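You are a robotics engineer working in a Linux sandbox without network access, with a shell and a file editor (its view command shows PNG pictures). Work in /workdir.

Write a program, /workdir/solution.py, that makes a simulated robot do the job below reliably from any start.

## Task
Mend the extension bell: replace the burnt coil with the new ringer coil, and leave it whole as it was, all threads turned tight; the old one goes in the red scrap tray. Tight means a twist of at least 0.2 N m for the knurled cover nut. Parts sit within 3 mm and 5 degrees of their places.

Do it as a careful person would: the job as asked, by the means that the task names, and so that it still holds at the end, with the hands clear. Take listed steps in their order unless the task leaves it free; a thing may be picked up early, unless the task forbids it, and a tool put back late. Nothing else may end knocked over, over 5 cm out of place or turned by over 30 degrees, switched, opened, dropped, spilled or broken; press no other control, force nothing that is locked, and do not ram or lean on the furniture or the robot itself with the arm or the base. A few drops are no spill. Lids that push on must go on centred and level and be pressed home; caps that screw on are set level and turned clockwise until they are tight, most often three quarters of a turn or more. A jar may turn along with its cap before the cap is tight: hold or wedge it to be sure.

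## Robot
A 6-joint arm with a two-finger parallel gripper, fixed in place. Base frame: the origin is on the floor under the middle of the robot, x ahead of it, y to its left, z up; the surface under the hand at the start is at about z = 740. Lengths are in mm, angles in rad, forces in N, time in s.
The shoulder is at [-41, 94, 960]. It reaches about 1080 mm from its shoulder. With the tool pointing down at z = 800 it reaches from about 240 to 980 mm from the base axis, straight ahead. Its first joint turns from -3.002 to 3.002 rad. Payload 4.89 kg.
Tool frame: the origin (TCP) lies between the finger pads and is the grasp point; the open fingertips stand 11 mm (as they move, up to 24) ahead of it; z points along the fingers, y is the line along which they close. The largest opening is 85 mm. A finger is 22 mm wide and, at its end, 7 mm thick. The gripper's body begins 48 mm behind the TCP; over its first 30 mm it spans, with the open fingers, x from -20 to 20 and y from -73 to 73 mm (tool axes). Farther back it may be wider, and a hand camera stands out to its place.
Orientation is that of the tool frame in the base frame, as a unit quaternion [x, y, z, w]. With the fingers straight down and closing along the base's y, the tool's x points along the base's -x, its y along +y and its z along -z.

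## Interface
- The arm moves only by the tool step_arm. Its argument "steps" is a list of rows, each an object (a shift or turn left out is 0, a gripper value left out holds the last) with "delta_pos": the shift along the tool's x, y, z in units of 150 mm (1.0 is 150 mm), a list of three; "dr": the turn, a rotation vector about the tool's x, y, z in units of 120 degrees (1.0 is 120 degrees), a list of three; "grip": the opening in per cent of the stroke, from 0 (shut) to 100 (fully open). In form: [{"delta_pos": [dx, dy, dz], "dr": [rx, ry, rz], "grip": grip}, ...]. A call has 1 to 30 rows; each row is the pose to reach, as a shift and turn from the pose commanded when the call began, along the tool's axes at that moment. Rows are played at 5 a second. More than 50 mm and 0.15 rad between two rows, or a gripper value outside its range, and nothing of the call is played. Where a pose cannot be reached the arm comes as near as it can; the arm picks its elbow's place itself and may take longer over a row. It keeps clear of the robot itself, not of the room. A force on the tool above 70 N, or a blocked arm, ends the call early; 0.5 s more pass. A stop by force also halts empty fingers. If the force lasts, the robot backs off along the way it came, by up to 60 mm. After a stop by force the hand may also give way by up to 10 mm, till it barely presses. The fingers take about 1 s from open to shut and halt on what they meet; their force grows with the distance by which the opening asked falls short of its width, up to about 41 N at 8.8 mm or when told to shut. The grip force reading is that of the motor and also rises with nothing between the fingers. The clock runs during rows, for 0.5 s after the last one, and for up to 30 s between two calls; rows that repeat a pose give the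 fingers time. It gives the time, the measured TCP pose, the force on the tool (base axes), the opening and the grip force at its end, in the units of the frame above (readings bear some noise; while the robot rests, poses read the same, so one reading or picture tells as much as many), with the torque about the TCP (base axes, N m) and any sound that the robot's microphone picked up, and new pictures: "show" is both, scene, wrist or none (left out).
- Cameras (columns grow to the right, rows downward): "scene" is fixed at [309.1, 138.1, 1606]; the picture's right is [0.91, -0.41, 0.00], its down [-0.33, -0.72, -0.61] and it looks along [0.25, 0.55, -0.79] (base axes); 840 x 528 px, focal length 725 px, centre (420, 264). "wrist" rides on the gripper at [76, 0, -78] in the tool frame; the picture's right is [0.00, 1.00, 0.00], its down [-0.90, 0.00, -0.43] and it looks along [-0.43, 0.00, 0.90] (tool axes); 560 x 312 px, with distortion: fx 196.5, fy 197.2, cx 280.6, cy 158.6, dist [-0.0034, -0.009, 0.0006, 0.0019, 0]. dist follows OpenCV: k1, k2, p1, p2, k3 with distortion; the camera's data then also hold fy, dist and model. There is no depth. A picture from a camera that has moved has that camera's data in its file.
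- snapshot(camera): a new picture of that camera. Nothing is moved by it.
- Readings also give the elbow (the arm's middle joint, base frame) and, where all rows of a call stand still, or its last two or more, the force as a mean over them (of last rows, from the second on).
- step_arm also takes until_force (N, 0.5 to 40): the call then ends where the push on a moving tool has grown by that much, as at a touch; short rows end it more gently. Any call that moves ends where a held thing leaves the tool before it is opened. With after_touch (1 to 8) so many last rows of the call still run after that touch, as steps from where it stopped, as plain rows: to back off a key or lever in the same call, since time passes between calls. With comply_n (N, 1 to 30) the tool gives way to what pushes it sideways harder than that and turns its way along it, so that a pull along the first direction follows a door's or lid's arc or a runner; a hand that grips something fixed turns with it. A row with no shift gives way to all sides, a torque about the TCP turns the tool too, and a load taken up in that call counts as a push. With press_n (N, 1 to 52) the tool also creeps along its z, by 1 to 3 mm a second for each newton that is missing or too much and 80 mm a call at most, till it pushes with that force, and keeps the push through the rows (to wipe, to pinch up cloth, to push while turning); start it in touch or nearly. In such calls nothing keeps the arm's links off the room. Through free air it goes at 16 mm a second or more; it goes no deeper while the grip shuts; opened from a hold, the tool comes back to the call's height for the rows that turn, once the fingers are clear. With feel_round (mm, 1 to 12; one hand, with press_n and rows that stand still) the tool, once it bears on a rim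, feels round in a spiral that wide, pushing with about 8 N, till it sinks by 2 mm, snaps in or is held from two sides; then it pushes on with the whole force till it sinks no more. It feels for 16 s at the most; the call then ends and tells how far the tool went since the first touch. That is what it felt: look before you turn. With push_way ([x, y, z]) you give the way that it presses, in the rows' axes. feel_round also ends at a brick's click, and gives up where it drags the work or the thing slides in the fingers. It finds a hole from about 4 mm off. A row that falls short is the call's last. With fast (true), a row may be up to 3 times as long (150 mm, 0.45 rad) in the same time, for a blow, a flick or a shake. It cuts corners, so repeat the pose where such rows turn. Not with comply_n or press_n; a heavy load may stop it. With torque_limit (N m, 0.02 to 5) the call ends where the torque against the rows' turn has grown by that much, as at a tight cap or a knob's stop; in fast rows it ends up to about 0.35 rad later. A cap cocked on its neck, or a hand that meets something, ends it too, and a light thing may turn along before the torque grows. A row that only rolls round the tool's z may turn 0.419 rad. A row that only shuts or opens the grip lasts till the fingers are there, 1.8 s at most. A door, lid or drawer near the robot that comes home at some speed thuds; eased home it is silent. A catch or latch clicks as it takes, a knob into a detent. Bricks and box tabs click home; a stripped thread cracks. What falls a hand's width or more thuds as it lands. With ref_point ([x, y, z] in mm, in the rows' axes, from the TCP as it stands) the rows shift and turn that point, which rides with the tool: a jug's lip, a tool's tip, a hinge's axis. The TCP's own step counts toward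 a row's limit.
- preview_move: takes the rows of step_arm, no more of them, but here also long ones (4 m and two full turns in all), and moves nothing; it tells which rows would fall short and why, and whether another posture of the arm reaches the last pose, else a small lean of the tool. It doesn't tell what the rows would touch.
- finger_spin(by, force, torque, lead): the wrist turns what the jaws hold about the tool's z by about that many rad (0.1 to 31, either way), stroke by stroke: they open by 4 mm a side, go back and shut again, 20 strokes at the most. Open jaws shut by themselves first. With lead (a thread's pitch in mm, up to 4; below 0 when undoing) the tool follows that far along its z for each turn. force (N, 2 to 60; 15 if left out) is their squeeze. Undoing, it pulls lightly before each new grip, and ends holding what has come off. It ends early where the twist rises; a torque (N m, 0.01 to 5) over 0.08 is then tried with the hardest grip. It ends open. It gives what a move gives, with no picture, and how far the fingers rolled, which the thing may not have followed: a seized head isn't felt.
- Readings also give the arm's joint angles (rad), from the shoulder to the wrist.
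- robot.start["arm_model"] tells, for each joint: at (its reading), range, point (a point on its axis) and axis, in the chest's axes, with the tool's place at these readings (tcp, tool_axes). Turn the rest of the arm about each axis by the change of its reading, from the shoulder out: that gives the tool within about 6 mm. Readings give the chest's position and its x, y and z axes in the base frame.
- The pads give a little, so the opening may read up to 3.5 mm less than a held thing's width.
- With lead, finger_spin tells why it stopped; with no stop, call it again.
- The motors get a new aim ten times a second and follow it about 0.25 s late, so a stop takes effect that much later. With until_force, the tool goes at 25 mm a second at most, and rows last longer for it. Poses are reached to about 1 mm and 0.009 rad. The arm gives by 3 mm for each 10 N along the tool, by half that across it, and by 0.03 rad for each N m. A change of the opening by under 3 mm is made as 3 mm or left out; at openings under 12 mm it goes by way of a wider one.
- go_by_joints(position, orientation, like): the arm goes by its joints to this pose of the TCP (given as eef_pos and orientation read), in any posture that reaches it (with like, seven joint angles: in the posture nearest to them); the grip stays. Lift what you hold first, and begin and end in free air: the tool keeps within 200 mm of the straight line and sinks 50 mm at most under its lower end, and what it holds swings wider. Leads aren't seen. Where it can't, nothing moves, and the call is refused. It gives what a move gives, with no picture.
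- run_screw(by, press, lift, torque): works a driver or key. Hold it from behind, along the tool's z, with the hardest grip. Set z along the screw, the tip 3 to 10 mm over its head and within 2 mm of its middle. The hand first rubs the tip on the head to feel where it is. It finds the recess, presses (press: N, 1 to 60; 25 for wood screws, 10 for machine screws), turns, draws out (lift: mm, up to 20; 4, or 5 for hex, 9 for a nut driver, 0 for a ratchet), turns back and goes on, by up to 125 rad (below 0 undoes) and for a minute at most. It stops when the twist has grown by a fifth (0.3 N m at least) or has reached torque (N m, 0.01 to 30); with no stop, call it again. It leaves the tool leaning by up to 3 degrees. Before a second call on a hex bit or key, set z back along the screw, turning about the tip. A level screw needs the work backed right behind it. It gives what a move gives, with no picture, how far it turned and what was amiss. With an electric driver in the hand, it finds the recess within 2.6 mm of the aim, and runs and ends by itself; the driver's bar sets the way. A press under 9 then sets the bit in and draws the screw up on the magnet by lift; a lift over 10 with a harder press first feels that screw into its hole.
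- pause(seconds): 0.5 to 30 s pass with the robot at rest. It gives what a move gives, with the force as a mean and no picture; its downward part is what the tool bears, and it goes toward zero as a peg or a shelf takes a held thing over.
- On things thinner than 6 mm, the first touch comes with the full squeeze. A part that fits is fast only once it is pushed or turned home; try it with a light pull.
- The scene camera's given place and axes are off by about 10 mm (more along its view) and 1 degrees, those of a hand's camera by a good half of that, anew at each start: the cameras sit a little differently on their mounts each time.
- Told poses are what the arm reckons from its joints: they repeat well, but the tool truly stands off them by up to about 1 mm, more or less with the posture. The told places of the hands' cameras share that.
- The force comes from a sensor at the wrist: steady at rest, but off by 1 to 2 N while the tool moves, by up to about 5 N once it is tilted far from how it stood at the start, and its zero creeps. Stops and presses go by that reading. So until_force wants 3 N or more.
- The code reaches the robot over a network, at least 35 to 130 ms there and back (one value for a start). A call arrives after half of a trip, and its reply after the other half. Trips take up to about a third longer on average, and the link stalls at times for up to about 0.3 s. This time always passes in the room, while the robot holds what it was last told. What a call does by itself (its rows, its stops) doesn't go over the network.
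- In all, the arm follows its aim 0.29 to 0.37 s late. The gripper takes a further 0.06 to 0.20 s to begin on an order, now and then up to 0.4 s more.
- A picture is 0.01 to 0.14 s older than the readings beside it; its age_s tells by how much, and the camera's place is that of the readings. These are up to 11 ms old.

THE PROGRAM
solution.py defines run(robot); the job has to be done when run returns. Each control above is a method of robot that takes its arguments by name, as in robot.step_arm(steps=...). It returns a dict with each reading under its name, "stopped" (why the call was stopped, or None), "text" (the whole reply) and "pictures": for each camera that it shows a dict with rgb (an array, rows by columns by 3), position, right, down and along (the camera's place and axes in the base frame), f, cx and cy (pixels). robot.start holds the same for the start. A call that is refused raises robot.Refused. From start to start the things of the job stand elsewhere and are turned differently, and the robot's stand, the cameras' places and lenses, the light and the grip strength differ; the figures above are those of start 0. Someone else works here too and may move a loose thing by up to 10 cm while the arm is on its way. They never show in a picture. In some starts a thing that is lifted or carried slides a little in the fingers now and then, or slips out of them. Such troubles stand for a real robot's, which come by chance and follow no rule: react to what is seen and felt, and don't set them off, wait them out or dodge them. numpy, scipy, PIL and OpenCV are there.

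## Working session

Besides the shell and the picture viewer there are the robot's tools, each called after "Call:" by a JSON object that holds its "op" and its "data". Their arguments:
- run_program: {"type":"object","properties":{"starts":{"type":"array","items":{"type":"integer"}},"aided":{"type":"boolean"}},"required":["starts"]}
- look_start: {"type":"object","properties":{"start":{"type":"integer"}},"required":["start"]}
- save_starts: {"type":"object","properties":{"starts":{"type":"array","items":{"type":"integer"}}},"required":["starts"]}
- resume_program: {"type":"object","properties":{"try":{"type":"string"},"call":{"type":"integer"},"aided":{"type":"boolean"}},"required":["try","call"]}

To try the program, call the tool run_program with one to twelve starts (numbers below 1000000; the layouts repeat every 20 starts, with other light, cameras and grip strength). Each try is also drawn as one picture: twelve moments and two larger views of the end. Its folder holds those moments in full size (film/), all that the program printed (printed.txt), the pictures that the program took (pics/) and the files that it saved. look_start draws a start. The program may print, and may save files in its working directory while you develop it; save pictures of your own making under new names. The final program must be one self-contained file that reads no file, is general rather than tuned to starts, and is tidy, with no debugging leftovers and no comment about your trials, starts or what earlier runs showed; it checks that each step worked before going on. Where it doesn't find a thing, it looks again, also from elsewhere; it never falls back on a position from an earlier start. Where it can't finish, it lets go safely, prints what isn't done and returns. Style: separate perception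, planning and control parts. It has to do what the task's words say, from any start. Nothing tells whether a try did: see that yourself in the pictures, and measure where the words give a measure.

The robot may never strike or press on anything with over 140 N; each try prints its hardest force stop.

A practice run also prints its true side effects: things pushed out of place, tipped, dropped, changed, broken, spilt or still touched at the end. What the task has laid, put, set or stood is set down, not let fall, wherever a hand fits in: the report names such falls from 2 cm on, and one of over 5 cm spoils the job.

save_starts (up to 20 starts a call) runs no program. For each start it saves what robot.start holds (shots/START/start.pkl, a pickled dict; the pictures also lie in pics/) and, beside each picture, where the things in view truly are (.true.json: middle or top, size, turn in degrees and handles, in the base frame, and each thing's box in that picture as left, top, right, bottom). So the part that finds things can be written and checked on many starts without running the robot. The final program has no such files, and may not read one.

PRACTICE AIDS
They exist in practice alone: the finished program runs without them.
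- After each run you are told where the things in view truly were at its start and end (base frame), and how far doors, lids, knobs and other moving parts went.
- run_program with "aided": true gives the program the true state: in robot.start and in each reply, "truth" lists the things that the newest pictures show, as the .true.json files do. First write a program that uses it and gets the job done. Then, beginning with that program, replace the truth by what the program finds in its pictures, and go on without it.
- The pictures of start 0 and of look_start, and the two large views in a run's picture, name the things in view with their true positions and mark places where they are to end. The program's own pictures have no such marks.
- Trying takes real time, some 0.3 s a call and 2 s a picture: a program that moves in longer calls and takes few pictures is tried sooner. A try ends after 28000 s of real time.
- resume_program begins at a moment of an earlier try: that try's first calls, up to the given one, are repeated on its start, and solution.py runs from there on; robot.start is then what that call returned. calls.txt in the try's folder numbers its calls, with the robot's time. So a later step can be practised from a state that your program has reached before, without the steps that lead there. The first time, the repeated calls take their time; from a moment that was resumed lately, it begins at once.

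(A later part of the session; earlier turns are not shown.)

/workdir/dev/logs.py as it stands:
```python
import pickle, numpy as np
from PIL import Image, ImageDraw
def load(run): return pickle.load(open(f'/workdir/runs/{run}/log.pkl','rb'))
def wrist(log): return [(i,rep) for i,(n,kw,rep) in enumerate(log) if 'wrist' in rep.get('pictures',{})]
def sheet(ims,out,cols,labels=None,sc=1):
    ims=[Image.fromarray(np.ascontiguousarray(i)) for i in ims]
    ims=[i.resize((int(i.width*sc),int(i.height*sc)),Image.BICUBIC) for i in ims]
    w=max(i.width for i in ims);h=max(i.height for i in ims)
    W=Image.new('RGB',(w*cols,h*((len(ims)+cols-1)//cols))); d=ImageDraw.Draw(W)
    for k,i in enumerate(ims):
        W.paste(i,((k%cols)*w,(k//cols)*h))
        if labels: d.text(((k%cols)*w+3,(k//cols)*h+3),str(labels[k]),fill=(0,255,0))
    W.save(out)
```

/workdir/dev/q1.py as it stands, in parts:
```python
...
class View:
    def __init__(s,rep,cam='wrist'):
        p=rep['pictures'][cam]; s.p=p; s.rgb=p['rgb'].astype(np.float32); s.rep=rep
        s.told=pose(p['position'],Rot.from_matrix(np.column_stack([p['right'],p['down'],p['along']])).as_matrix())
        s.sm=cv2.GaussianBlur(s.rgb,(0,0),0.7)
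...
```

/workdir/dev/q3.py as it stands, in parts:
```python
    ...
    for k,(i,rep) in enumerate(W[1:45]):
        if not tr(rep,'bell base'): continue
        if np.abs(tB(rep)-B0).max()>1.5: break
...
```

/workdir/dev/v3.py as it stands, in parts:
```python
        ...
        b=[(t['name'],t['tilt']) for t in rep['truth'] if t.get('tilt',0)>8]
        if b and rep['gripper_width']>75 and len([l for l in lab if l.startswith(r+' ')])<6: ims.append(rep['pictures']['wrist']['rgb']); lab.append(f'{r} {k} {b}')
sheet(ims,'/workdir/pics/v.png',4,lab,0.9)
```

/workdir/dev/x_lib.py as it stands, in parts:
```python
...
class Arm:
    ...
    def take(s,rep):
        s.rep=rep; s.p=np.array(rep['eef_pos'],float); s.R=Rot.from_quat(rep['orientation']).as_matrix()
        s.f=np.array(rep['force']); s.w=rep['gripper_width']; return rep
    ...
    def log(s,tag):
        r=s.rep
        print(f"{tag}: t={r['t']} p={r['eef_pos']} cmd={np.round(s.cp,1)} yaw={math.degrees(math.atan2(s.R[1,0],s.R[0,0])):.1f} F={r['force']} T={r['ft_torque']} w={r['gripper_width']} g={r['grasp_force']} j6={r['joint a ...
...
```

View /workdir/pics/v.png

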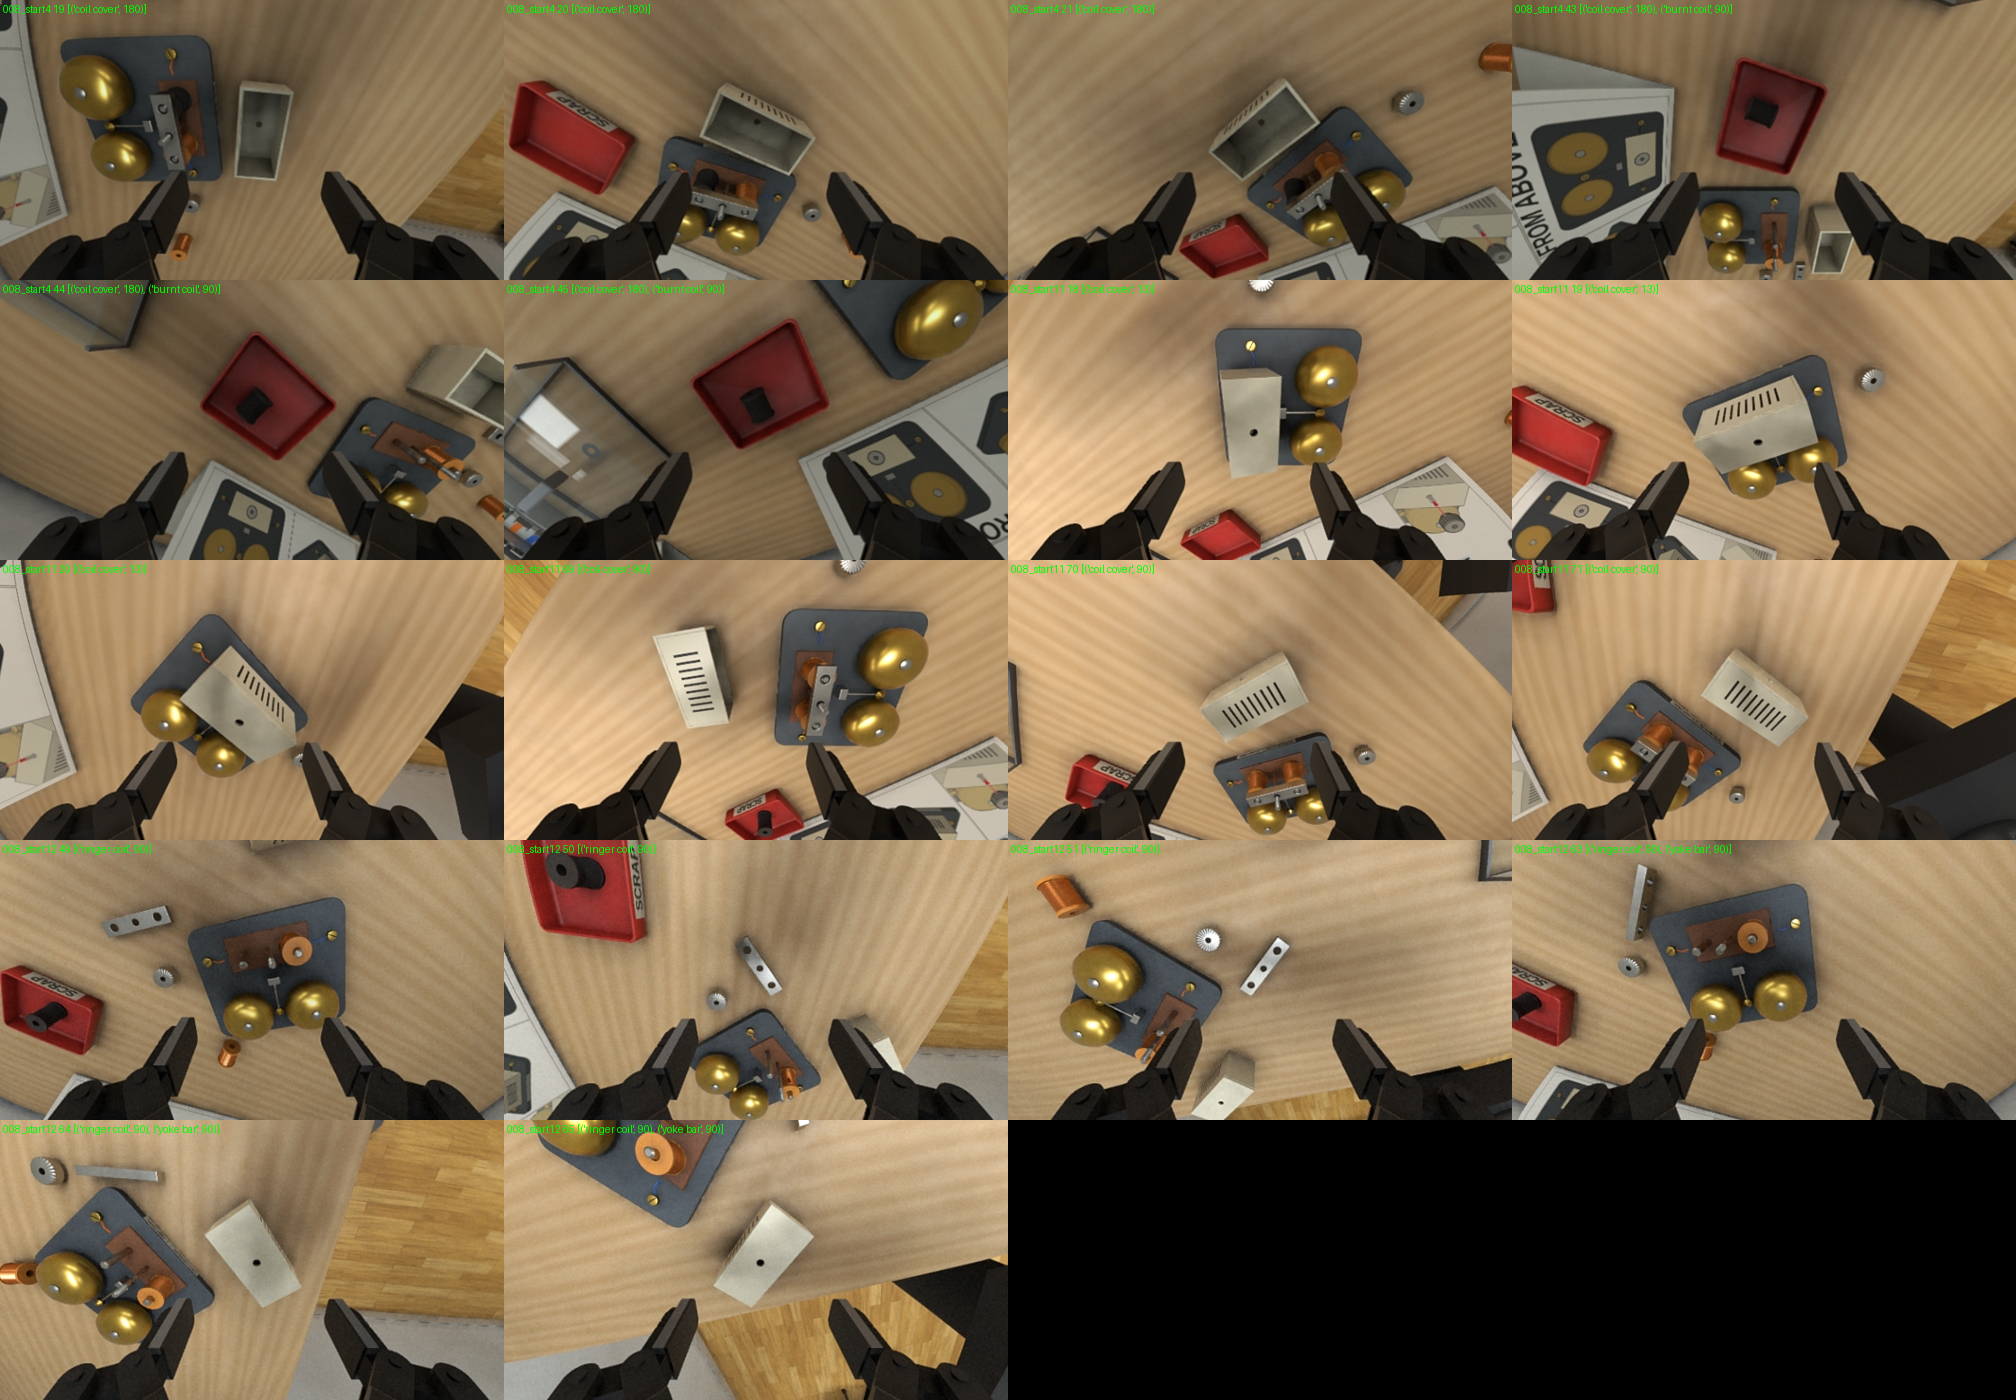

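```bash
mkdir -p /workdir/src; cd /workdir/src; cat > a_head.py <<'E'
"""Mends the extension bell: swaps the burnt coil for the new one and screws the bell together again.

Lengths are in mm, angles in rad, forces in N. A pose is a 4 x 4 matrix in the robot's base frame.
"""
import itertools
import math
from dataclasses import dataclass

import cv2
import numpy as np
from scipy import ndimage
from scipy.optimize import least_squares
from scipy.spatial.transform import Rotation

TABLE = 740.0
X, Y, Z = np.eye(3)


class Trouble(Exception):
    """A step did not work, but may when it is tried again."""


class GiveUp(Exception):
    """The job cannot be finished."""


# ----------------------------------------------------------------------------------------------
# Geometry
# ----------------------------------------------------------------------------------------------

def make_pose(position=(0, 0, 0), axes=np.eye(3)):
    """One pose, or a stack of them from stacked positions or axes."""
    position, axes = np.asarray(position, float), np.asarray(axes, float)
    pose = np.zeros(np.broadcast_shapes(position.shape[:-1], axes.shape[:-2]) + (4, 4))
    pose[..., :3, :3], pose[..., :3, 3], pose[..., 3, 3] = axes, position, 1
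    return pose


def turn(rotation_vector):
    return Rotation.from_rotvec(rotation_vector).as_matrix()


def flat_pose(position, heading=0.0):
    return make_pose(position, turn(np.multiply.outer(heading, Z)))


def nudged(pose, change):
    """The pose shifted by change[:3] and turned about its own origin by change[3:], in base axes."""
    change = np.asarray(change, float)
    return make_pose(pose[..., :3, 3] + change[..., :3], turn(change[..., 3:]) @ pose[..., :3, :3])


def shifted(pose, shift):
    return make_pose(pose[..., :3, 3] + shift, pose[..., :3, :3])


def at_height(pose, height):
    return shifted(pose, (height - pose[2, 3]) * Z)


def inverse(pose):
    return np.linalg.inv(pose)


def place(pose, points):
    """The points, given in the frame of the pose (or of each pose), in the outer frame."""
    return np.asarray(points, float) @ np.swapaxes(pose[..., :3, :3], -1, -2) + pose[..., None, :3, 3]


def origin(pose):
    return pose[..., :3, 3]


def heading_of(pose):
    return math.atan2(pose[1, 0], pose[0, 0])


def angle_between(a, b):
    return Rotation.from_matrix(a[:3, :3].T @ b[:3, :3]).magnitude()


def distance(a, b):
    return float(np.linalg.norm(origin(a) - origin(b)))


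def unit(vectors):
    return vectors / (np.linalg.norm(vectors, axis=-1, keepdims=True) + 1e-9)


def grid(*ranges):
    return np.stack(np.meshgrid(*ranges, indexing="ij"), -1).reshape(-1, len(ranges)).astype(float)


def circle(radius, count, centre=(0, 0, 0)):
    angles = (np.arange(count) + 0.5) * 2 * math.pi / count
    return np.column_stack([np.cos(angles), np.sin(angles), 0 * angles]) * radius + centre


def spread(length, pitch):
    """Evenly spaced coordinates over a centred length."""
    count = max(1, round(length / pitch))
    return ((np.arange(count) + 0.5) / count - 0.5) * length


E
cat > b_models.py <<'E'
# ----------------------------------------------------------------------------------------------
# What the things look like
# ----------------------------------------------------------------------------------------------

# Lowest and highest log(R/G), log(B/G) and log(G) of each material, relative to the table's colour.
MATERIALS = {
    "wood": ((-0.04, -0.08, -0.7), (0.05, 0.06, 0.45)),
    "plate": ((-0.32, 0.29, -1.6), (-0.20, 0.45, -0.35)),
    "brass": ((-0.08, -0.90, -1.0), (0.12, -0.35, 0.55)),
    "beige": ((-0.18, 0.09, -1.3), (-0.09, 0.22, 0.60)),
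    "steel": ((-0.20, 0.16, -0.8), (-0.12, 0.27, 0.75)),
    "copper": ((0.21, -1.00, -1.4), (0.65, -0.30, 0.35)),
    "black": ((-0.13, 0.10, -3.5), (0.10, 0.34, -1.0)),
    "red": ((0.50, 0.00, -2.0), (1.30, 0.45, -0.2)),
}
COLOUR_BLUR = np.array([0.025, 0.035, 0.15], np.float32)


class Shape:
    """A convex thing as samples of its faces and of its edges, about its own middle.

    skin rows: point, normal. edges rows: point, tangent, normal of one face, normal of the other,
    and the direction that leads from the edge onto the first face.
    """

    def __init__(self, material, size, skin, edges, is_round=False):
        self.material, self.size, self.is_round = material, np.array(size, float), is_round
        self.skin, self.edges = np.array(skin, float), np.array(edges, float)
        self.corners = grid(*[(-s / 2, s / 2) for s in size])
        if is_round:
            self.corners = np.vstack([circle(size[0] / 2, 12, s * size[2] / 2 * Z) for s in (-1, 1)])

    def with_hole(self, centre, radius, count=8):
        normal = np.sign(centre[2]) * Z
        rim = [(centre + radius * out, np.cross(Z, out), normal, normal, out) for out in circle(1, count)]
        self.edges = np.concatenate([self.edges, rim])
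        off_hole = np.linalg.norm(self.skin[:, 0] - centre, axis=1) > radius + 1
        self.skin = self.skin[off_hole]
        return self


def box(material, size, pitch):
    half, axes = np.array(size) / 2, np.eye(3)
    skin, edges = [], []
    for a in range(3):
        b, c = (a + 1) % 3, (a + 2) % 3
        for side, u, v in grid((-1, 1), spread(size[b], pitch), spread(size[c], pitch)):
            skin.append((side * half[a] * axes[a] + u * axes[b] + v * axes[c], side * axes[a]))
        for u, side_b, side_c in grid(spread(size[a], pitch), (-1, 1), (-1, 1)):
            one, other = side_b * axes[b], side_c * axes[c]
            edges.append((u * axes[a] + half[b] * one + half[c] * other, axes[a], one, other, -other))
    return Shape(material, size, skin, edges)


def cylinder(material, size, end_radius, side_radius):
    """An upright cylinder, sampled as it is seen from its +x side."""
    skin, edges = [], []
    for end, out in itertools.product((-Z, Z), circle(1, 14)):
        skin.append((0.62 * end_radius * out + size[2] / 2 * end, end))
        edges.append((end_radius * out + size[2] / 2 * end, np.cross(Z, out), end, out, -out))
    for height in spread(size[2], 7):
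        skin += [(side_radius * out + height * Z, out) for out in circle(1, 12) if out[0] > 0]
        edges += [(side_radius * (0.09 * X + side) + height * Z, Z, X, -X, -side) for side in (-Y, Y)]
    return Shape(material, size, skin, edges, is_round=True)


def drilled(shape, radius, places=(0,)):
    for x, side in itertools.product(places, (-1, 1)):
        shape.with_hole(x * X + side * shape.size[2] / 2 * Z, radius)
    return shape


def plate_outline():
    """The straight stretches of the base plate's upper edge, in the bell's frame."""
    edges = []
    for out, reach, length in ((X, 90, 128), (-X, 90, 128), (Y, 80, 148), (-Y, 80, 148)):
        along = np.cross(Z, out)
        edges += [(reach * out + u * along + PLATE_TOP * Z, along, Z, out, -out) for u in spread(length, 5)]
    return Shape("plate", (180, 160, 2 * PLATE_TOP), np.zeros((0, 2, 3)), edges)


# The bell's frame lies on the table under the middle of its plate, with +y toward the gongs.
PLATE_TOP = 13.0
STUD = np.array([0, -41.2, 0])
STUD_TOP = 74.0
CORE_SPACING = 27.0
CORE_TOP = 57.0
GONGS = np.array([[-41.5, 40, 0], [41.5, 40, 0]])
GONG_RADIUS, GONG_TOP = 33.0, 48.0
TRAY_SIZE, TRAY_FLOOR = (120, 100, 25), 4.0

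PLATE = plate_outline()
COVER = box("beige", (102, 50, 49), 12).with_hole(24.5 * Z, 3.5)
YOKE = drilled(box("steel", (80, 18, 9), 8), 4.2, (-CORE_SPACING, 0, CORE_SPACING))
NUT = drilled(cylinder("steel", (26, 26, 16), 12.5, 13), 3.2)
COIL = drilled(cylinder("copper", (28, 28, 32), 14, 13), 4.2)
BURNT_COIL = drilled(cylinder("black", (28, 28, 32), 14, 13), 4.2)


E
cat > c_percept.py <<'E'
# ----------------------------------------------------------------------------------------------
# Perception
# ----------------------------------------------------------------------------------------------

def fingertip(opening):
    """How far the fingertips stand ahead of the TCP at this opening."""
    return float(np.interp(opening, (0, 26, 41, 47, 60, 72, 85), (23.9, 23.5, 22.4, 21.3, 19, 15.8, 11)))


def finger_blocks(opening):
    """Corners of convex blocks, in the tool frame, that enclose the fingers and the palm."""
    tip, inner = fingertip(opening), opening / 2
    blocks = [grid((-22, 22), (-45, 45), (-70, -46))]
    for side in (-1, 1):
        pad = np.vstack([grid((-12, 12), (inner, inner + 9), (tip + 1,)),
                         grid((-12, 12), (inner, inner + 16), (tip - 39,))])
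        link = np.vstack([grid((-20, 20), (inner + 1, inner + 33), (tip - 39, tip - 55)),
                          grid((-20, 20), (5, 75), (-66,))])
        blocks += [pad * (1, side, 1), link * (1, side, 1)]
    return blocks


class Mount:
    """How a camera truly sits, relative to its told place."""

    def __init__(self):
        self.error = np.eye(4)


class View:
    """One picture, free of lens distortion, with its camera's place."""

    def __init__(self, picture, mount):
        self.mount = mount
        axes = np.column_stack([picture["right"], picture["down"], picture["along"]])
        self.told = make_pose(picture["position"], Rotation.from_matrix(axes).as_matrix())
        self.lens = np.array([[picture["f"], 0, picture["cx"]],
                              [0, picture.get("fy", picture["f"]), picture["cy"]], [0, 0, 1]])
        rgb = np.asarray(picture["rgb"], np.float32)
        distortion = np.asarray(picture.get("dist", np.zeros(5)), float)
        maps = cv2.initUndistortRectifyMap(self.lens, distortion, None, self.lens, rgb.shape[1::-1], cv2.CV_32FC1)
        rgb = cv2.remap(rgb, *maps, cv2.INTER_CUBIC, borderMode=cv2.BORDER_REPLICATE).clip(0, 255)
        self.rgb = cv2.GaussianBlur(rgb, (0, 0), 0.7)
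        logs = np.log(self.rgb + 4)
        colour = np.dstack([logs[..., 0] - logs[..., 1], logs[..., 2] - logs[..., 1], logs[..., 1]])
        woody = cv2.inRange(colour, (0.05, -0.5, 3.9), (0.4, -0.12, 5.5)) > 0
        self.colour = colour - np.median(colour[woody] if woody.any() else colour.reshape(-1, 3), axis=0)
        self.clear = np.zeros(rgb.shape[:2], np.float32)
        self.clear[3:-3, 3:-3] = 1
        self._likeness = {}

    @property
    def pose(self):
        return self.told @ self.mount.error

    def project(self, points, poses=np.eye(4)):
        """Pixels of the points as placed by the pose, or by each pose."""
        matrix = self.lens @ (inverse(self.pose) @ poses)[..., :3, :]
        image = np.float32(points) @ np.float32(np.swapaxes(matrix[..., :3], -1, -2))
        image += np.float32(matrix[..., None, :, 3])
        return np.where(image[..., 2:] > 5, image[..., :2] / np.maximum(image[..., 2:], 5), np.float32(-99))

    def hide(self, points, margin=2):
        """Leaves the convex hull of the points out of all measurements."""
        hull = cv2.convexHull(self.project(points).clip(-3000, 3000).round().astype(np.int32))
        cv2.fillConvexPoly(self.clear, hull, 0)
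        cv2.polylines(self.clear, [hull], True, 0, 2 * margin)

    def likeness(self, material):
        """Per pixel, from 0 to 1, how well its colour fits the material."""
        if material not in self._likeness:
            low, high = np.float32(MATERIALS[material])
            excess = (self.colour - self.colour.clip(low, high)) / COLOUR_BLUR
            self._likeness[material] = np.exp(-0.5 * (excess ** 2).sum(-1))
        return self._likeness[material]


def sample(image, pixels):
    """The image's values at the pixels (rows x columns x 2); 0 outside it."""
    return cv2.remap(image, np.ascontiguousarray(pixels, np.float32), None, cv2.INTER_LINEAR)


def facing(shape, poses, view):
    """The poses, with round things turned toward the camera, and the camera's place in their frames."""
    eye = np.einsum("...ji,...j->...i", poses[..., :3, :3], origin(view.pose) - origin(poses))
    if not shape.is_round:
        return poses, eye
    spin = flat_pose(np.zeros(3), np.arctan2(eye[..., 1], eye[..., 0]))
    return poses @ spin, np.stack([np.hypot(eye[..., 0], eye[..., 1]), 0 * eye[..., 0], eye[..., 2]], -1)


def faces_eye(points, normals, eye):
    """Cosine of the angle between each normal and the way to the eye."""
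    return (eye @ normals.T - (points * normals).sum(1)) / np.linalg.norm(eye, axis=-1, keepdims=True)


def edge_pixels(shape, poses, eye, view):
    """Per pose and edge sample: its pixel, the normal that points off its better lit face, whether
    it is in sight, and whether it lies on the outline."""
    point, tangent, one, other, inward = shape.edges.transpose(1, 0, 2)
    pixels = view.project(point, poses)
    along = unit(view.project(point + tangent, poses) - pixels)
    normal = along[..., ::-1] * np.float32([1, -1])
    normal *= -np.sign(((view.project(point + inward, poses) - pixels) * normal).sum(-1, keepdims=True))
    sees_one, sees_other = faces_eye(point, one, eye) > 0.03, faces_eye(point, other, eye) > 0.03
    other_is_higher = poses[..., 2, :3] @ (other - one).T > 0
    flip = (~sees_one) | (sees_other & other_is_higher)
    normal[flip & (sees_one == sees_other)] *= -1
    normal[~sees_one & (faces_eye(point, one, eye) < 0)] *= -1
    in_sight = (sees_one | sees_other) & (sample(view.clear, pixels) > 0.99)
    return pixels, normal, in_sight, sees_one != sees_other


E
```

```text
(no output)
```

```bash
cd /workdir/src; python3 - <<'E'
s=open('b_models.py').read()
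s=s.replace('''    skin rows: point, normal. edges rows: point, tangent, normal of one face, normal of the other,
    and the direction that leads from the edge onto the first face.
''','''    A row of skin holds a point and its normal. A row of edges holds a point on the border of a face,
    the border's tangent, the face's normal, the way onto the face and the next face's normal.
''')
s=s.replace("rim = [(centre + radius * out, np.cross(Z, out), normal, normal, out) for","rim = [(centre + radius * out, np.cross(Z, out), normal, out, normal) for")
s=s.replace('''            edges.append((u * axes[a] + half[b] * one + half[c] * other, axes[a], one, other, -other))
''','''            point = u * axes[a] + half[b] * one + half[c] * other
            edges += [(point, axes[a], one, -other, other), (point, axes[a], other, -one, one)]
''')
s=s.replace('''        edges.append((end_radius * out + size[2] / 2 * end, np.cross(Z, out), end, out, -out))
''','''        point, tangent = end_radius * out + size[2] / 2 * end, np.cross(Z, out)
        edges.append((point, tangent, end, -out, out))
        if out[0] > 0:
            edges.append((point, tangent, out, -end, end))
''')
s=s.replace("Z, X, -X, -side) for side","Z, X, -side, -X) for side")
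s=s.replace("along, Z, out, -out) for u in","along, Z, -out, out) for u in")
open('b_models.py','w').write(s)
s=open('c_percept.py').read()
s=s[:s.index('def edge_pixels')]
s+='''def edge_pixels(shape, poses, eye, view):
    """Per pose and edge sample: its pixel, the normal that points off its face, whether it is
    in sight, and whether it lies on the outline. A crease belongs to the face that looks higher."""
    point, tangent, face, inward, neighbour = shape.edges.transpose(1, 0, 2)
    pixels = view.project(point, poses)
    normal = unit(view.project(point + tangent, poses) - pixels)[..., ::-1] * np.float32([1, -1])
    normal *= -np.sign(((view.project(point + inward, poses) - pixels) * normal).sum(-1, keepdims=True))
    outline = faces_eye(point, neighbour, eye) < 0.02
    higher = poses[..., 2, :3] @ (face - neighbour).T >= 0
    in_sight = (faces_eye(point, face, eye) > 0.05) & (outline | higher) & (sample(view.clear, pixels) > 0.99)
    return pixels, normal, in_sight, outline


def contrast(a, b):
    return np.linalg.norm(a - b, axis=-1) / (0.25 * (a + b).sum(-1) + 25)


def match_edges(shape, pose, view, reach):
    """Seeks each edge sample within reach pixels across its edge.

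    Returns the matched samples' base frame points, their found pixels, normals and weights.
    """
    poses, eye = facing(shape, pose[None], view)
    pixels, normal, in_sight, outline = (a[0] for a in edge_pixels(shape, poses, eye, view))
    steps = np.arange(-reach - 2.5, reach + 2.6, 0.5, dtype=np.float32)
    lines = pixels[:, None] + steps[:, None] * normal[:, None]
    rgb, like = sample(view.rgb, lines), sample(view.likeness(shape.material), lines)
    slope = np.linalg.norm(rgb[:, 2:] - rgb[:, :-2], axis=-1)
    before, here, after = slope[:, 3:-5], slope[:, 4:-4], slope[:, 5:-3]
    inside, outside = like[:, :-10], like[:, 10:]
    if shape is PLATE:
        trust = inside * sample(view.likeness("wood"), lines)[:, 10:] * outline[:, None]
    else:
        trust = (0.15 + 0.85 * inside) * (1 - 0.6 * outside * outline[:, None])
    trust *= np.minimum(contrast(rgb[:, :-10], rgb[:, 10:]) / 0.15, 1)
    trust *= (here >= before) & (here >= after) & (sample(view.clear, lines)[:, 5:-5] > 0.99)
    best = np.argmax(trust * np.sqrt(here) * np.exp(-0.7 * (steps[5:-5] / reach) ** 2), axis=1)
    pick = np.arange(len(best)), best
    bend = np.minimum(before[pick] - 2 * here[pick] + after[pick], -1e-6)
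    offset = steps[5:-5][best] + 0.25 * (before[pick] - after[pick]) / bend
    keep = in_sight & (trust[pick] > 0.05)
    found = pixels + offset[:, None] * normal
    return place(poses[0], shape.edges[keep, 0]), found[keep], normal[keep], trust[pick][keep]


def edge_errors(views, matches, motion):
    """Weighted distances in pixels from the matched points, moved by motion, to their edges."""
    return np.concatenate([((view.project(points, motion) - found) * normal).sum(1) * np.sqrt(weight)
                           for view, (points, found, normal, weight) in zip(views, matches)])


def solve(errors, start, reach):
    """The parameters, in units of their leeway, that make the errors least."""
    def residuals(x):
        return np.concatenate([errors(x) / 0.4, x])

    def jacobian(x):
        steps = 0.02 * np.eye(len(x))
        return np.column_stack([(residuals(x + step) - residuals(x - step)) / 0.04 for step in steps])

    def loss(squares):
        scale = np.full(len(squares), (0.6 * reach) ** 2)
        scale[-len(start):] = 1e9
        ratio = 1 + squares / scale
        return np.array([scale * np.log(ratio), 1 / ratio, 0 * ratio])

    return least_squares(residuals, start, jacobian, loss=loss, max_nfev=6).x


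def refine(shape, pose, views, leeway, axes=np.eye(3), reaches=(6, 4, 2, 2)):
    """Fits the pose to the edges. leeway: how far it may shift along and turn about the axes."""
    def moved(x):
        change = x * leeway
        return nudged(pose, np.concatenate([axes @ change[:3], axes @ change[3:]]))

    x = np.zeros(6)
    for reach in reaches:
        matches = [match_edges(shape, moved(x), view, reach) for view in views]
        back = inverse(moved(x))
        x = solve(lambda trial: edge_errors(views, matches, moved(trial) @ back), x, reach)
    return moved(x)


def calibrate(bell, views):
    """Fits the hand camera's mount and the bell's pose together to the outline of the plate."""
    mount = views[0].mount

    def moved(x):
        mount.error = nudged(np.eye(4), x[:6] * (6, 6, 10, 0.012, 0.012, 0.012))
        return nudged(bell, (10 * x[6], 10 * x[7], 0, 0, 0, 0.1 * x[8]))

    x = np.zeros(9)
    for reach in (16, 12, 8, 5, 3, 2, 2):
        pose = moved(x)
        matches = [match_edges(PLATE, pose, view, reach) for view in views]
        x = solve(lambda trial: edge_errors(views, matches, moved(trial) @ inverse(pose)), x, reach)
    return moved(x)


def outline_support(bell, views):
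    """How many samples of the plate's outline the views bear out to within a pixel."""
    matches = [match_edges(PLATE, bell, view, 2) for view in views]
    near = [np.abs(((view.project(points) - found) * normal).sum(1)) < 1
            for view, (points, found, normal, _) in zip(views, matches)]
    return int(sum(weight[ok].sum() for (*_, weight), ok in zip(matches, near)))


def score(shape, poses, views, gap=1.5):
    """For each pose, from 0 to 1, how well the views show the thing there."""
    total, weights = 0, 1e-6
    for view in views:
        turned, eye = facing(shape, poses, view)
        like = view.likeness(shape.material)
        point, normal = shape.skin.transpose(1, 0, 2)
        pixels = view.project(point, turned)
        area = faces_eye(point, normal, eye).clip(0) * (0.2 + (turned[:, 2, :3] @ normal.T).clip(0))
        seen = area * sample(view.clear, pixels)
        skin = (seen * sample(like, pixels)).sum(1) / (seen.sum(1) + 1e-6)
        pixels, across, in_sight, outline = edge_pixels(shape, turned, eye, view)
        inner, outer = pixels - gap * across, pixels + gap * across
        edge = np.minimum(contrast(sample(view.rgb, inner), sample(view.rgb, outer)) / 0.2, 1)
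        edge *= (0.3 + 0.7 * sample(like, inner)) * (1 - 0.6 * sample(like, outer) * outline)
        edge = (edge * in_sight).sum(1) / (in_sight.sum(1) + 3)
        weight = (seen.sum(1) / (area.sum(1) + 1e-6)) ** 2
        total, weights = total + weight * (0.3 * skin + 0.7 * edge), weights + weight
    return total / np.maximum(weights, 0.4 * len(views))


'''
open('c_percept.py','w').write(s)
E
cd ../dev; cat > tl.py <<'E'
"""offline test helpers"""
import sys,glob,os,pickle,math,time,types
import numpy as np, cv2
from logs import *
np.set_printoptions(suppress=True,linewidth=220,precision=2)
S=types.ModuleType('S'); sys.modules['S']=S
exec(compile(''.join(open(f).read() for f in sorted(glob.glob('/workdir/src/[a-z]_*.py'))),'S','exec'),S.__dict__)
from scipy.spatial.transform import Rotation as Rot
def tool(rep): return S.make_pose(rep['eef_pos'],Rot.from_quat(rep['orientation']).as_matrix())
def mkview(rep,mount):
    v=S.View(rep['pictures']['wrist'],mount); v.rep=rep
    for b in S.finger_blocks(rep['gripper_width']): v.hide(S.place(tool(rep),b))
    return v
def tr(rep,name): return [t for t in rep['truth'] if t['name']==name]
def tB(rep):
    t=tr(rep,'bell base')[0]; return S.flat_pose([t['centre'][0],t['centre'][1],740],math.radians(t['yaw']))
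def draw(v,items,sc=2,crop=None,mask=True):
    im=cv2.resize(v.rgb,None,fx=sc,fy=sc,interpolation=cv2.INTER_CUBIC).clip(0,255)*1.15
    if mask: im[cv2.resize(v.clear,None,fx=sc,fy=sc)<0.5]+=(0,0,50)
    im=im.clip(0,255).astype(np.uint8); c=None
    for shape,pose,col in items:
        P,eye=S.facing(shape,pose[None],v); px,n,ok,out=(a[0] for a in S.edge_pixels(shape,P,eye,v))
        for p,nn in zip(px[ok],n[ok]):
            q=(p+0.5)*sc-0.5; t=np.array([nn[1],-nn[0]])*2
            cv2.line(im,tuple(int(x*16) for x in q-t),tuple(int(x*16) for x in q+t),col,1,cv2.LINE_AA,4)
        c=v.project(pose[None,:3,3])[0]*sc
    if crop:
        im=cv2.getRectSubPix(im,(crop,crop),(float(round(c[0])),float(round(c[1]))))
    return im
E
cat > t1.py <<'E'
from tl import *
C=pickle.load(open('cache/calib1.pkl','rb')); ims=[]
for r in('007_start1','008_start5','008_start11'):
    W=wrist(load(r)); m=S.Mount(); m.error=C[r][0]
    for k in(3,8,10,17): ims.append(draw(mkview(W[k][1],m),[(S.PLATE,C[r][1],(0,255,0))],1))
sheet(ims,'/workdir/pics/v.png',4,sc=0.9)
E
python3 t1.py
```

```text
(no output)
```

View /workdir/pics/v.png

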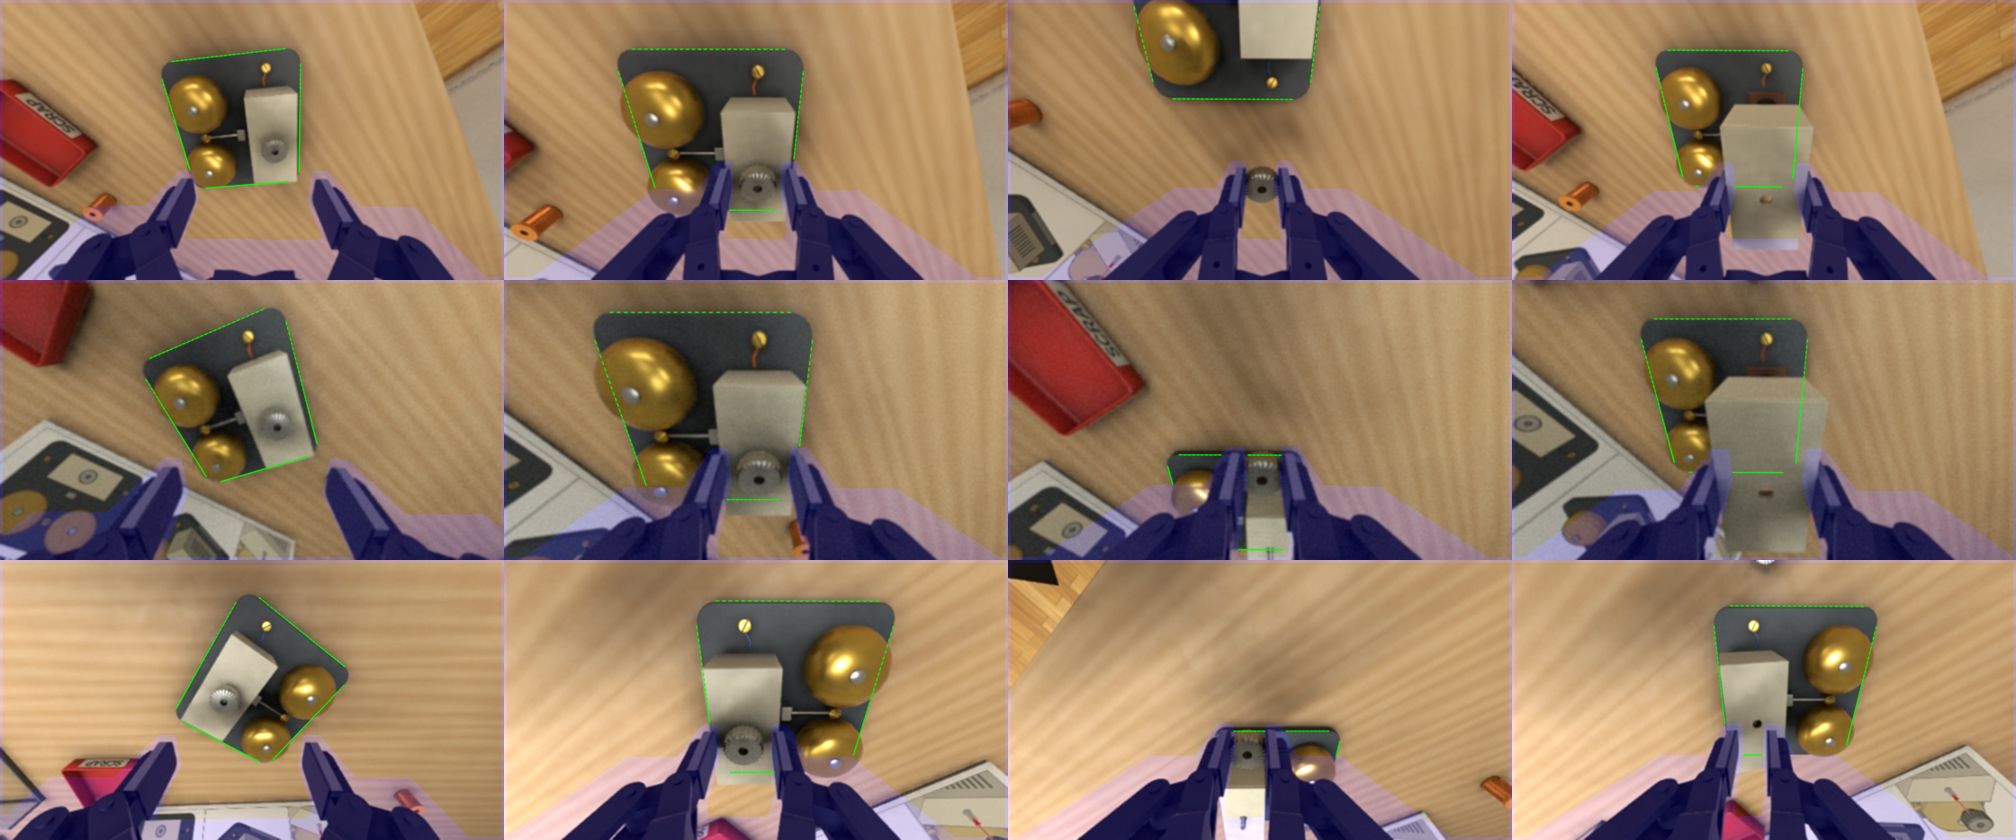

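```bash
cd /workdir/src; python3 - <<'E'
s=open('c_percept.py').read()
s=s.replace("blocks = [grid((-22, 22), (-45, 45), (-70, -46))]","blocks = [grid((-20, 20), (-45, 45), (-70, -52))]")
s=s.replace('''np.vstack([grid((-20, 20), (inner + 1, inner + 33), (tip - 39, tip - 55)),
                          grid((-20, 20), (5, 75), (-66,))])''','''np.vstack([grid((-15, 15), (inner + 1, inner + 21), (tip - 39,)),
                          grid((-15, 15), (inner + 37,), (tip - 56,)), grid((-20, 20), (7, 55), (-66,))])''')
s=s.replace("def hide(self, points, margin=2):","def hide(self, points, margin=1):")
open('c_percept.py','w').write(s)
E
cd ../dev; python3 t1.py; cp ../pics/v.png ../pics/v_a.png
cat > t2.py <<'E'
from tl import *
C=pickle.load(open('cache/calib1.pkl','rb')); ims=[];lab=[]; ST={}
SH={'coil cover':S.COVER,'yoke bar':S.YOKE,'knurled cover nut':S.NUT,'ringer coil':S.COIL,'burnt coil':S.BURNT_COIL}
rng=np.random.default_rng(0); t0=time.time(); cnt=0
for r in C:
    W=wrist(load(r)); m=S.Mount(); m.error=C[r][0]; off=C[r][1][:3,3]-tB(W[1][1])[:3,3]
    for k,(i,rep) in enumerate(W[1:80]):
        if rep['stopped']: continue
        v=None; T=tool(rep)
        for t in rep['truth']:
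            if t['name'] not in SH or t['tilt']>2: continue
            sh=SH[t['name']]; P=S.flat_pose(np.array(t['centre'])+off,math.radians(t['yaw']))
            rel=S.inverse(T)@P
            if np.hypot(*rel[:2,3])>6 or rel[2,3]>130: continue
            held=rel[2,3]<30 and rep['grasp_force']>10
            z0=t['foot_top_z'][0]
            if not held and (rel[2,3]<35 and rep['gripper_width']<30): continue
            kind=t['name']+(' held' if held else ' table' if z0<746 else ' bell')
            v=v or mkview(rep,m)
            ax=T[:3,:3]
            if held: d=np.r_[ax@(rng.normal(size=3)*(1.5,0,0)),0,0,0]; lee=(3,.3,.5,.01,.02,.01)
            else: d=rng.normal(size=6)*(1.5,1.5,0,0,0,0 if sh.is_round else .02); lee=(5,5,.3,.004,.004,.1)
            E=S.refine(sh,S.nudged(P,d),[v],np.array(lee),ax); cnt+=1
            e=np.r_[ax.T@(E[:3,3]-P[:3,3]),0 if sh.is_round else math.degrees(Rot.from_matrix(E[:3,:3]@P[:3,:3].T).as_rotvec()[2]),S.score(sh,E[None],[v])[0]]
            ST.setdefault(kind,[]).append(e)
            if (np.abs(e[:2]).max()>2 or rng.random()<0.03) and len(ims)<60: ims.append(draw(v,[(sh,E,(0,255,0))],3,240 if sh.is_round else 420,False)); lab.append(f'{r} {k} {e}')
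print((time.time()-t0)/cnt)
for k,e in sorted(ST.items()):
    e=np.array(e); print(k.ljust(26),len(e),'med',np.median(e,0),'sd',e.std(0),'max',np.abs(e).max(0),'minscore',np.percentile(e[:,-1],[0,5]))
sheet([cv2.resize(i,(240,240)) for i in ims],'/workdir/pics/v.png',8,lab)
E
python3 t2.py
```

```text
0.03539558084135554
burnt coil bell            30 med [ 0.25  0.12 -0.23  0.    0.75] sd [0.43 0.43 0.06 0.   0.04] max [1.17 1.36 0.35 0.   0.81] minscore [0.65 0.68]
burnt coil held            58 med [ 0.28 -0.05 -0.76  0.    0.72] sd [0.52 0.34 0.37 0.   0.08] max [1.39 1.02 1.29 0.   0.83] minscore [0.37 0.57]
burnt coil table           14 med [ 0.24 -0.05 -0.39  0.    0.83] sd [0.2  0.49 0.03 0.   0.04] max [0.63 1.08 0.42 0.   0.86] minscore [0.73 0.75]
coil cover bell            186 med [-0.17  0.03 -0.49  0.02  0.73] sd [0.51 0.51 0.19 0.38 0.04] max [1.68 3.09 0.88 2.77 0.83] minscore [0.59 0.67]
coil cover held            99 med [ 0.09 -0.05 -0.34 -0.02  0.73] sd [0.4  0.35 0.38 0.24 0.05] max [1.11 0.79 1.16 1.01 0.83] minscore [0.6  0.65]
coil cover table           44 med [-0.05  0.01 -0.38 -0.06  0.8 ] sd [0.35 0.36 0.15 0.23 0.04] max [1.06 0.86 0.8  0.59 0.86] minscore [0.7  0.72]
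knurled cover nut bell     32 med [-0.13 -0.07 -0.    0.    0.62] sd [0.54 0.41 0.07 0.   0.02] max [1.3  0.85 0.2  0.   0.65] minscore [0.55 0.57]
knurled cover nut held     167 med [-0.7  -0.03  0.04  0.    0.69] sd [0.76 0.35 0.15 0.   0.06] max [5.2  0.76 0.46 0.   0.79] minscore [0.45 0.53]
knurled cover nut table    36 med [-0.18 -0.11 -0.    0.    0.76] sd [0.47 0.43 0.05 0.   0.03] max [0.99 1.11 0.17 0.   0.83] minscore [0.69 0.72]
ringer coil bell           12 med [ 0.26  0.22 -0.17  0.    0.77] sd [0.49 0.29 0.04 0.   0.02] max [1.35 0.52 0.23 0.   0.8 ] minscore [0.72 0.73]
ringer coil held           55 med [-0.05 -0.03 -0.76  0.    0.73] sd [0.72 0.33 0.34 0.   0.14] max [1.75 0.97 1.36 0.   0.88] minscore [0.28 0.44]
ringer coil table          32 med [ 0.   -0.12 -0.21  0.    0.87] sd [0.44 0.28 0.1  0.   0.06] max [0.93 0.89 0.4  0.   0.91] minscore [0.57 0.81]
yoke bar bell              73 med [-0.08 -0.15 -0.04 -0.14  0.77] sd [1.56 1.58 0.11 1.86 0.24] max [4.35 5.25 0.34 7.89 0.89] minscore [0.2  0.28]
yoke bar held              115 med [ 0.03 -0.05 -0.18 -0.02  0.76] sd [0.47 0.4  0.21 0.23 0.07] max [1.37 1.01 0.75 0.62 0.87] minscore [0.48 0.61]
yoke bar table             43 med [-0.33 -0.13  0.02  0.05  0.89] sd [0.46 0.43 0.12 0.26 0.03] max [1.48 1.1  0.26 0.73 0.94] minscore [0.81 0.84]
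```

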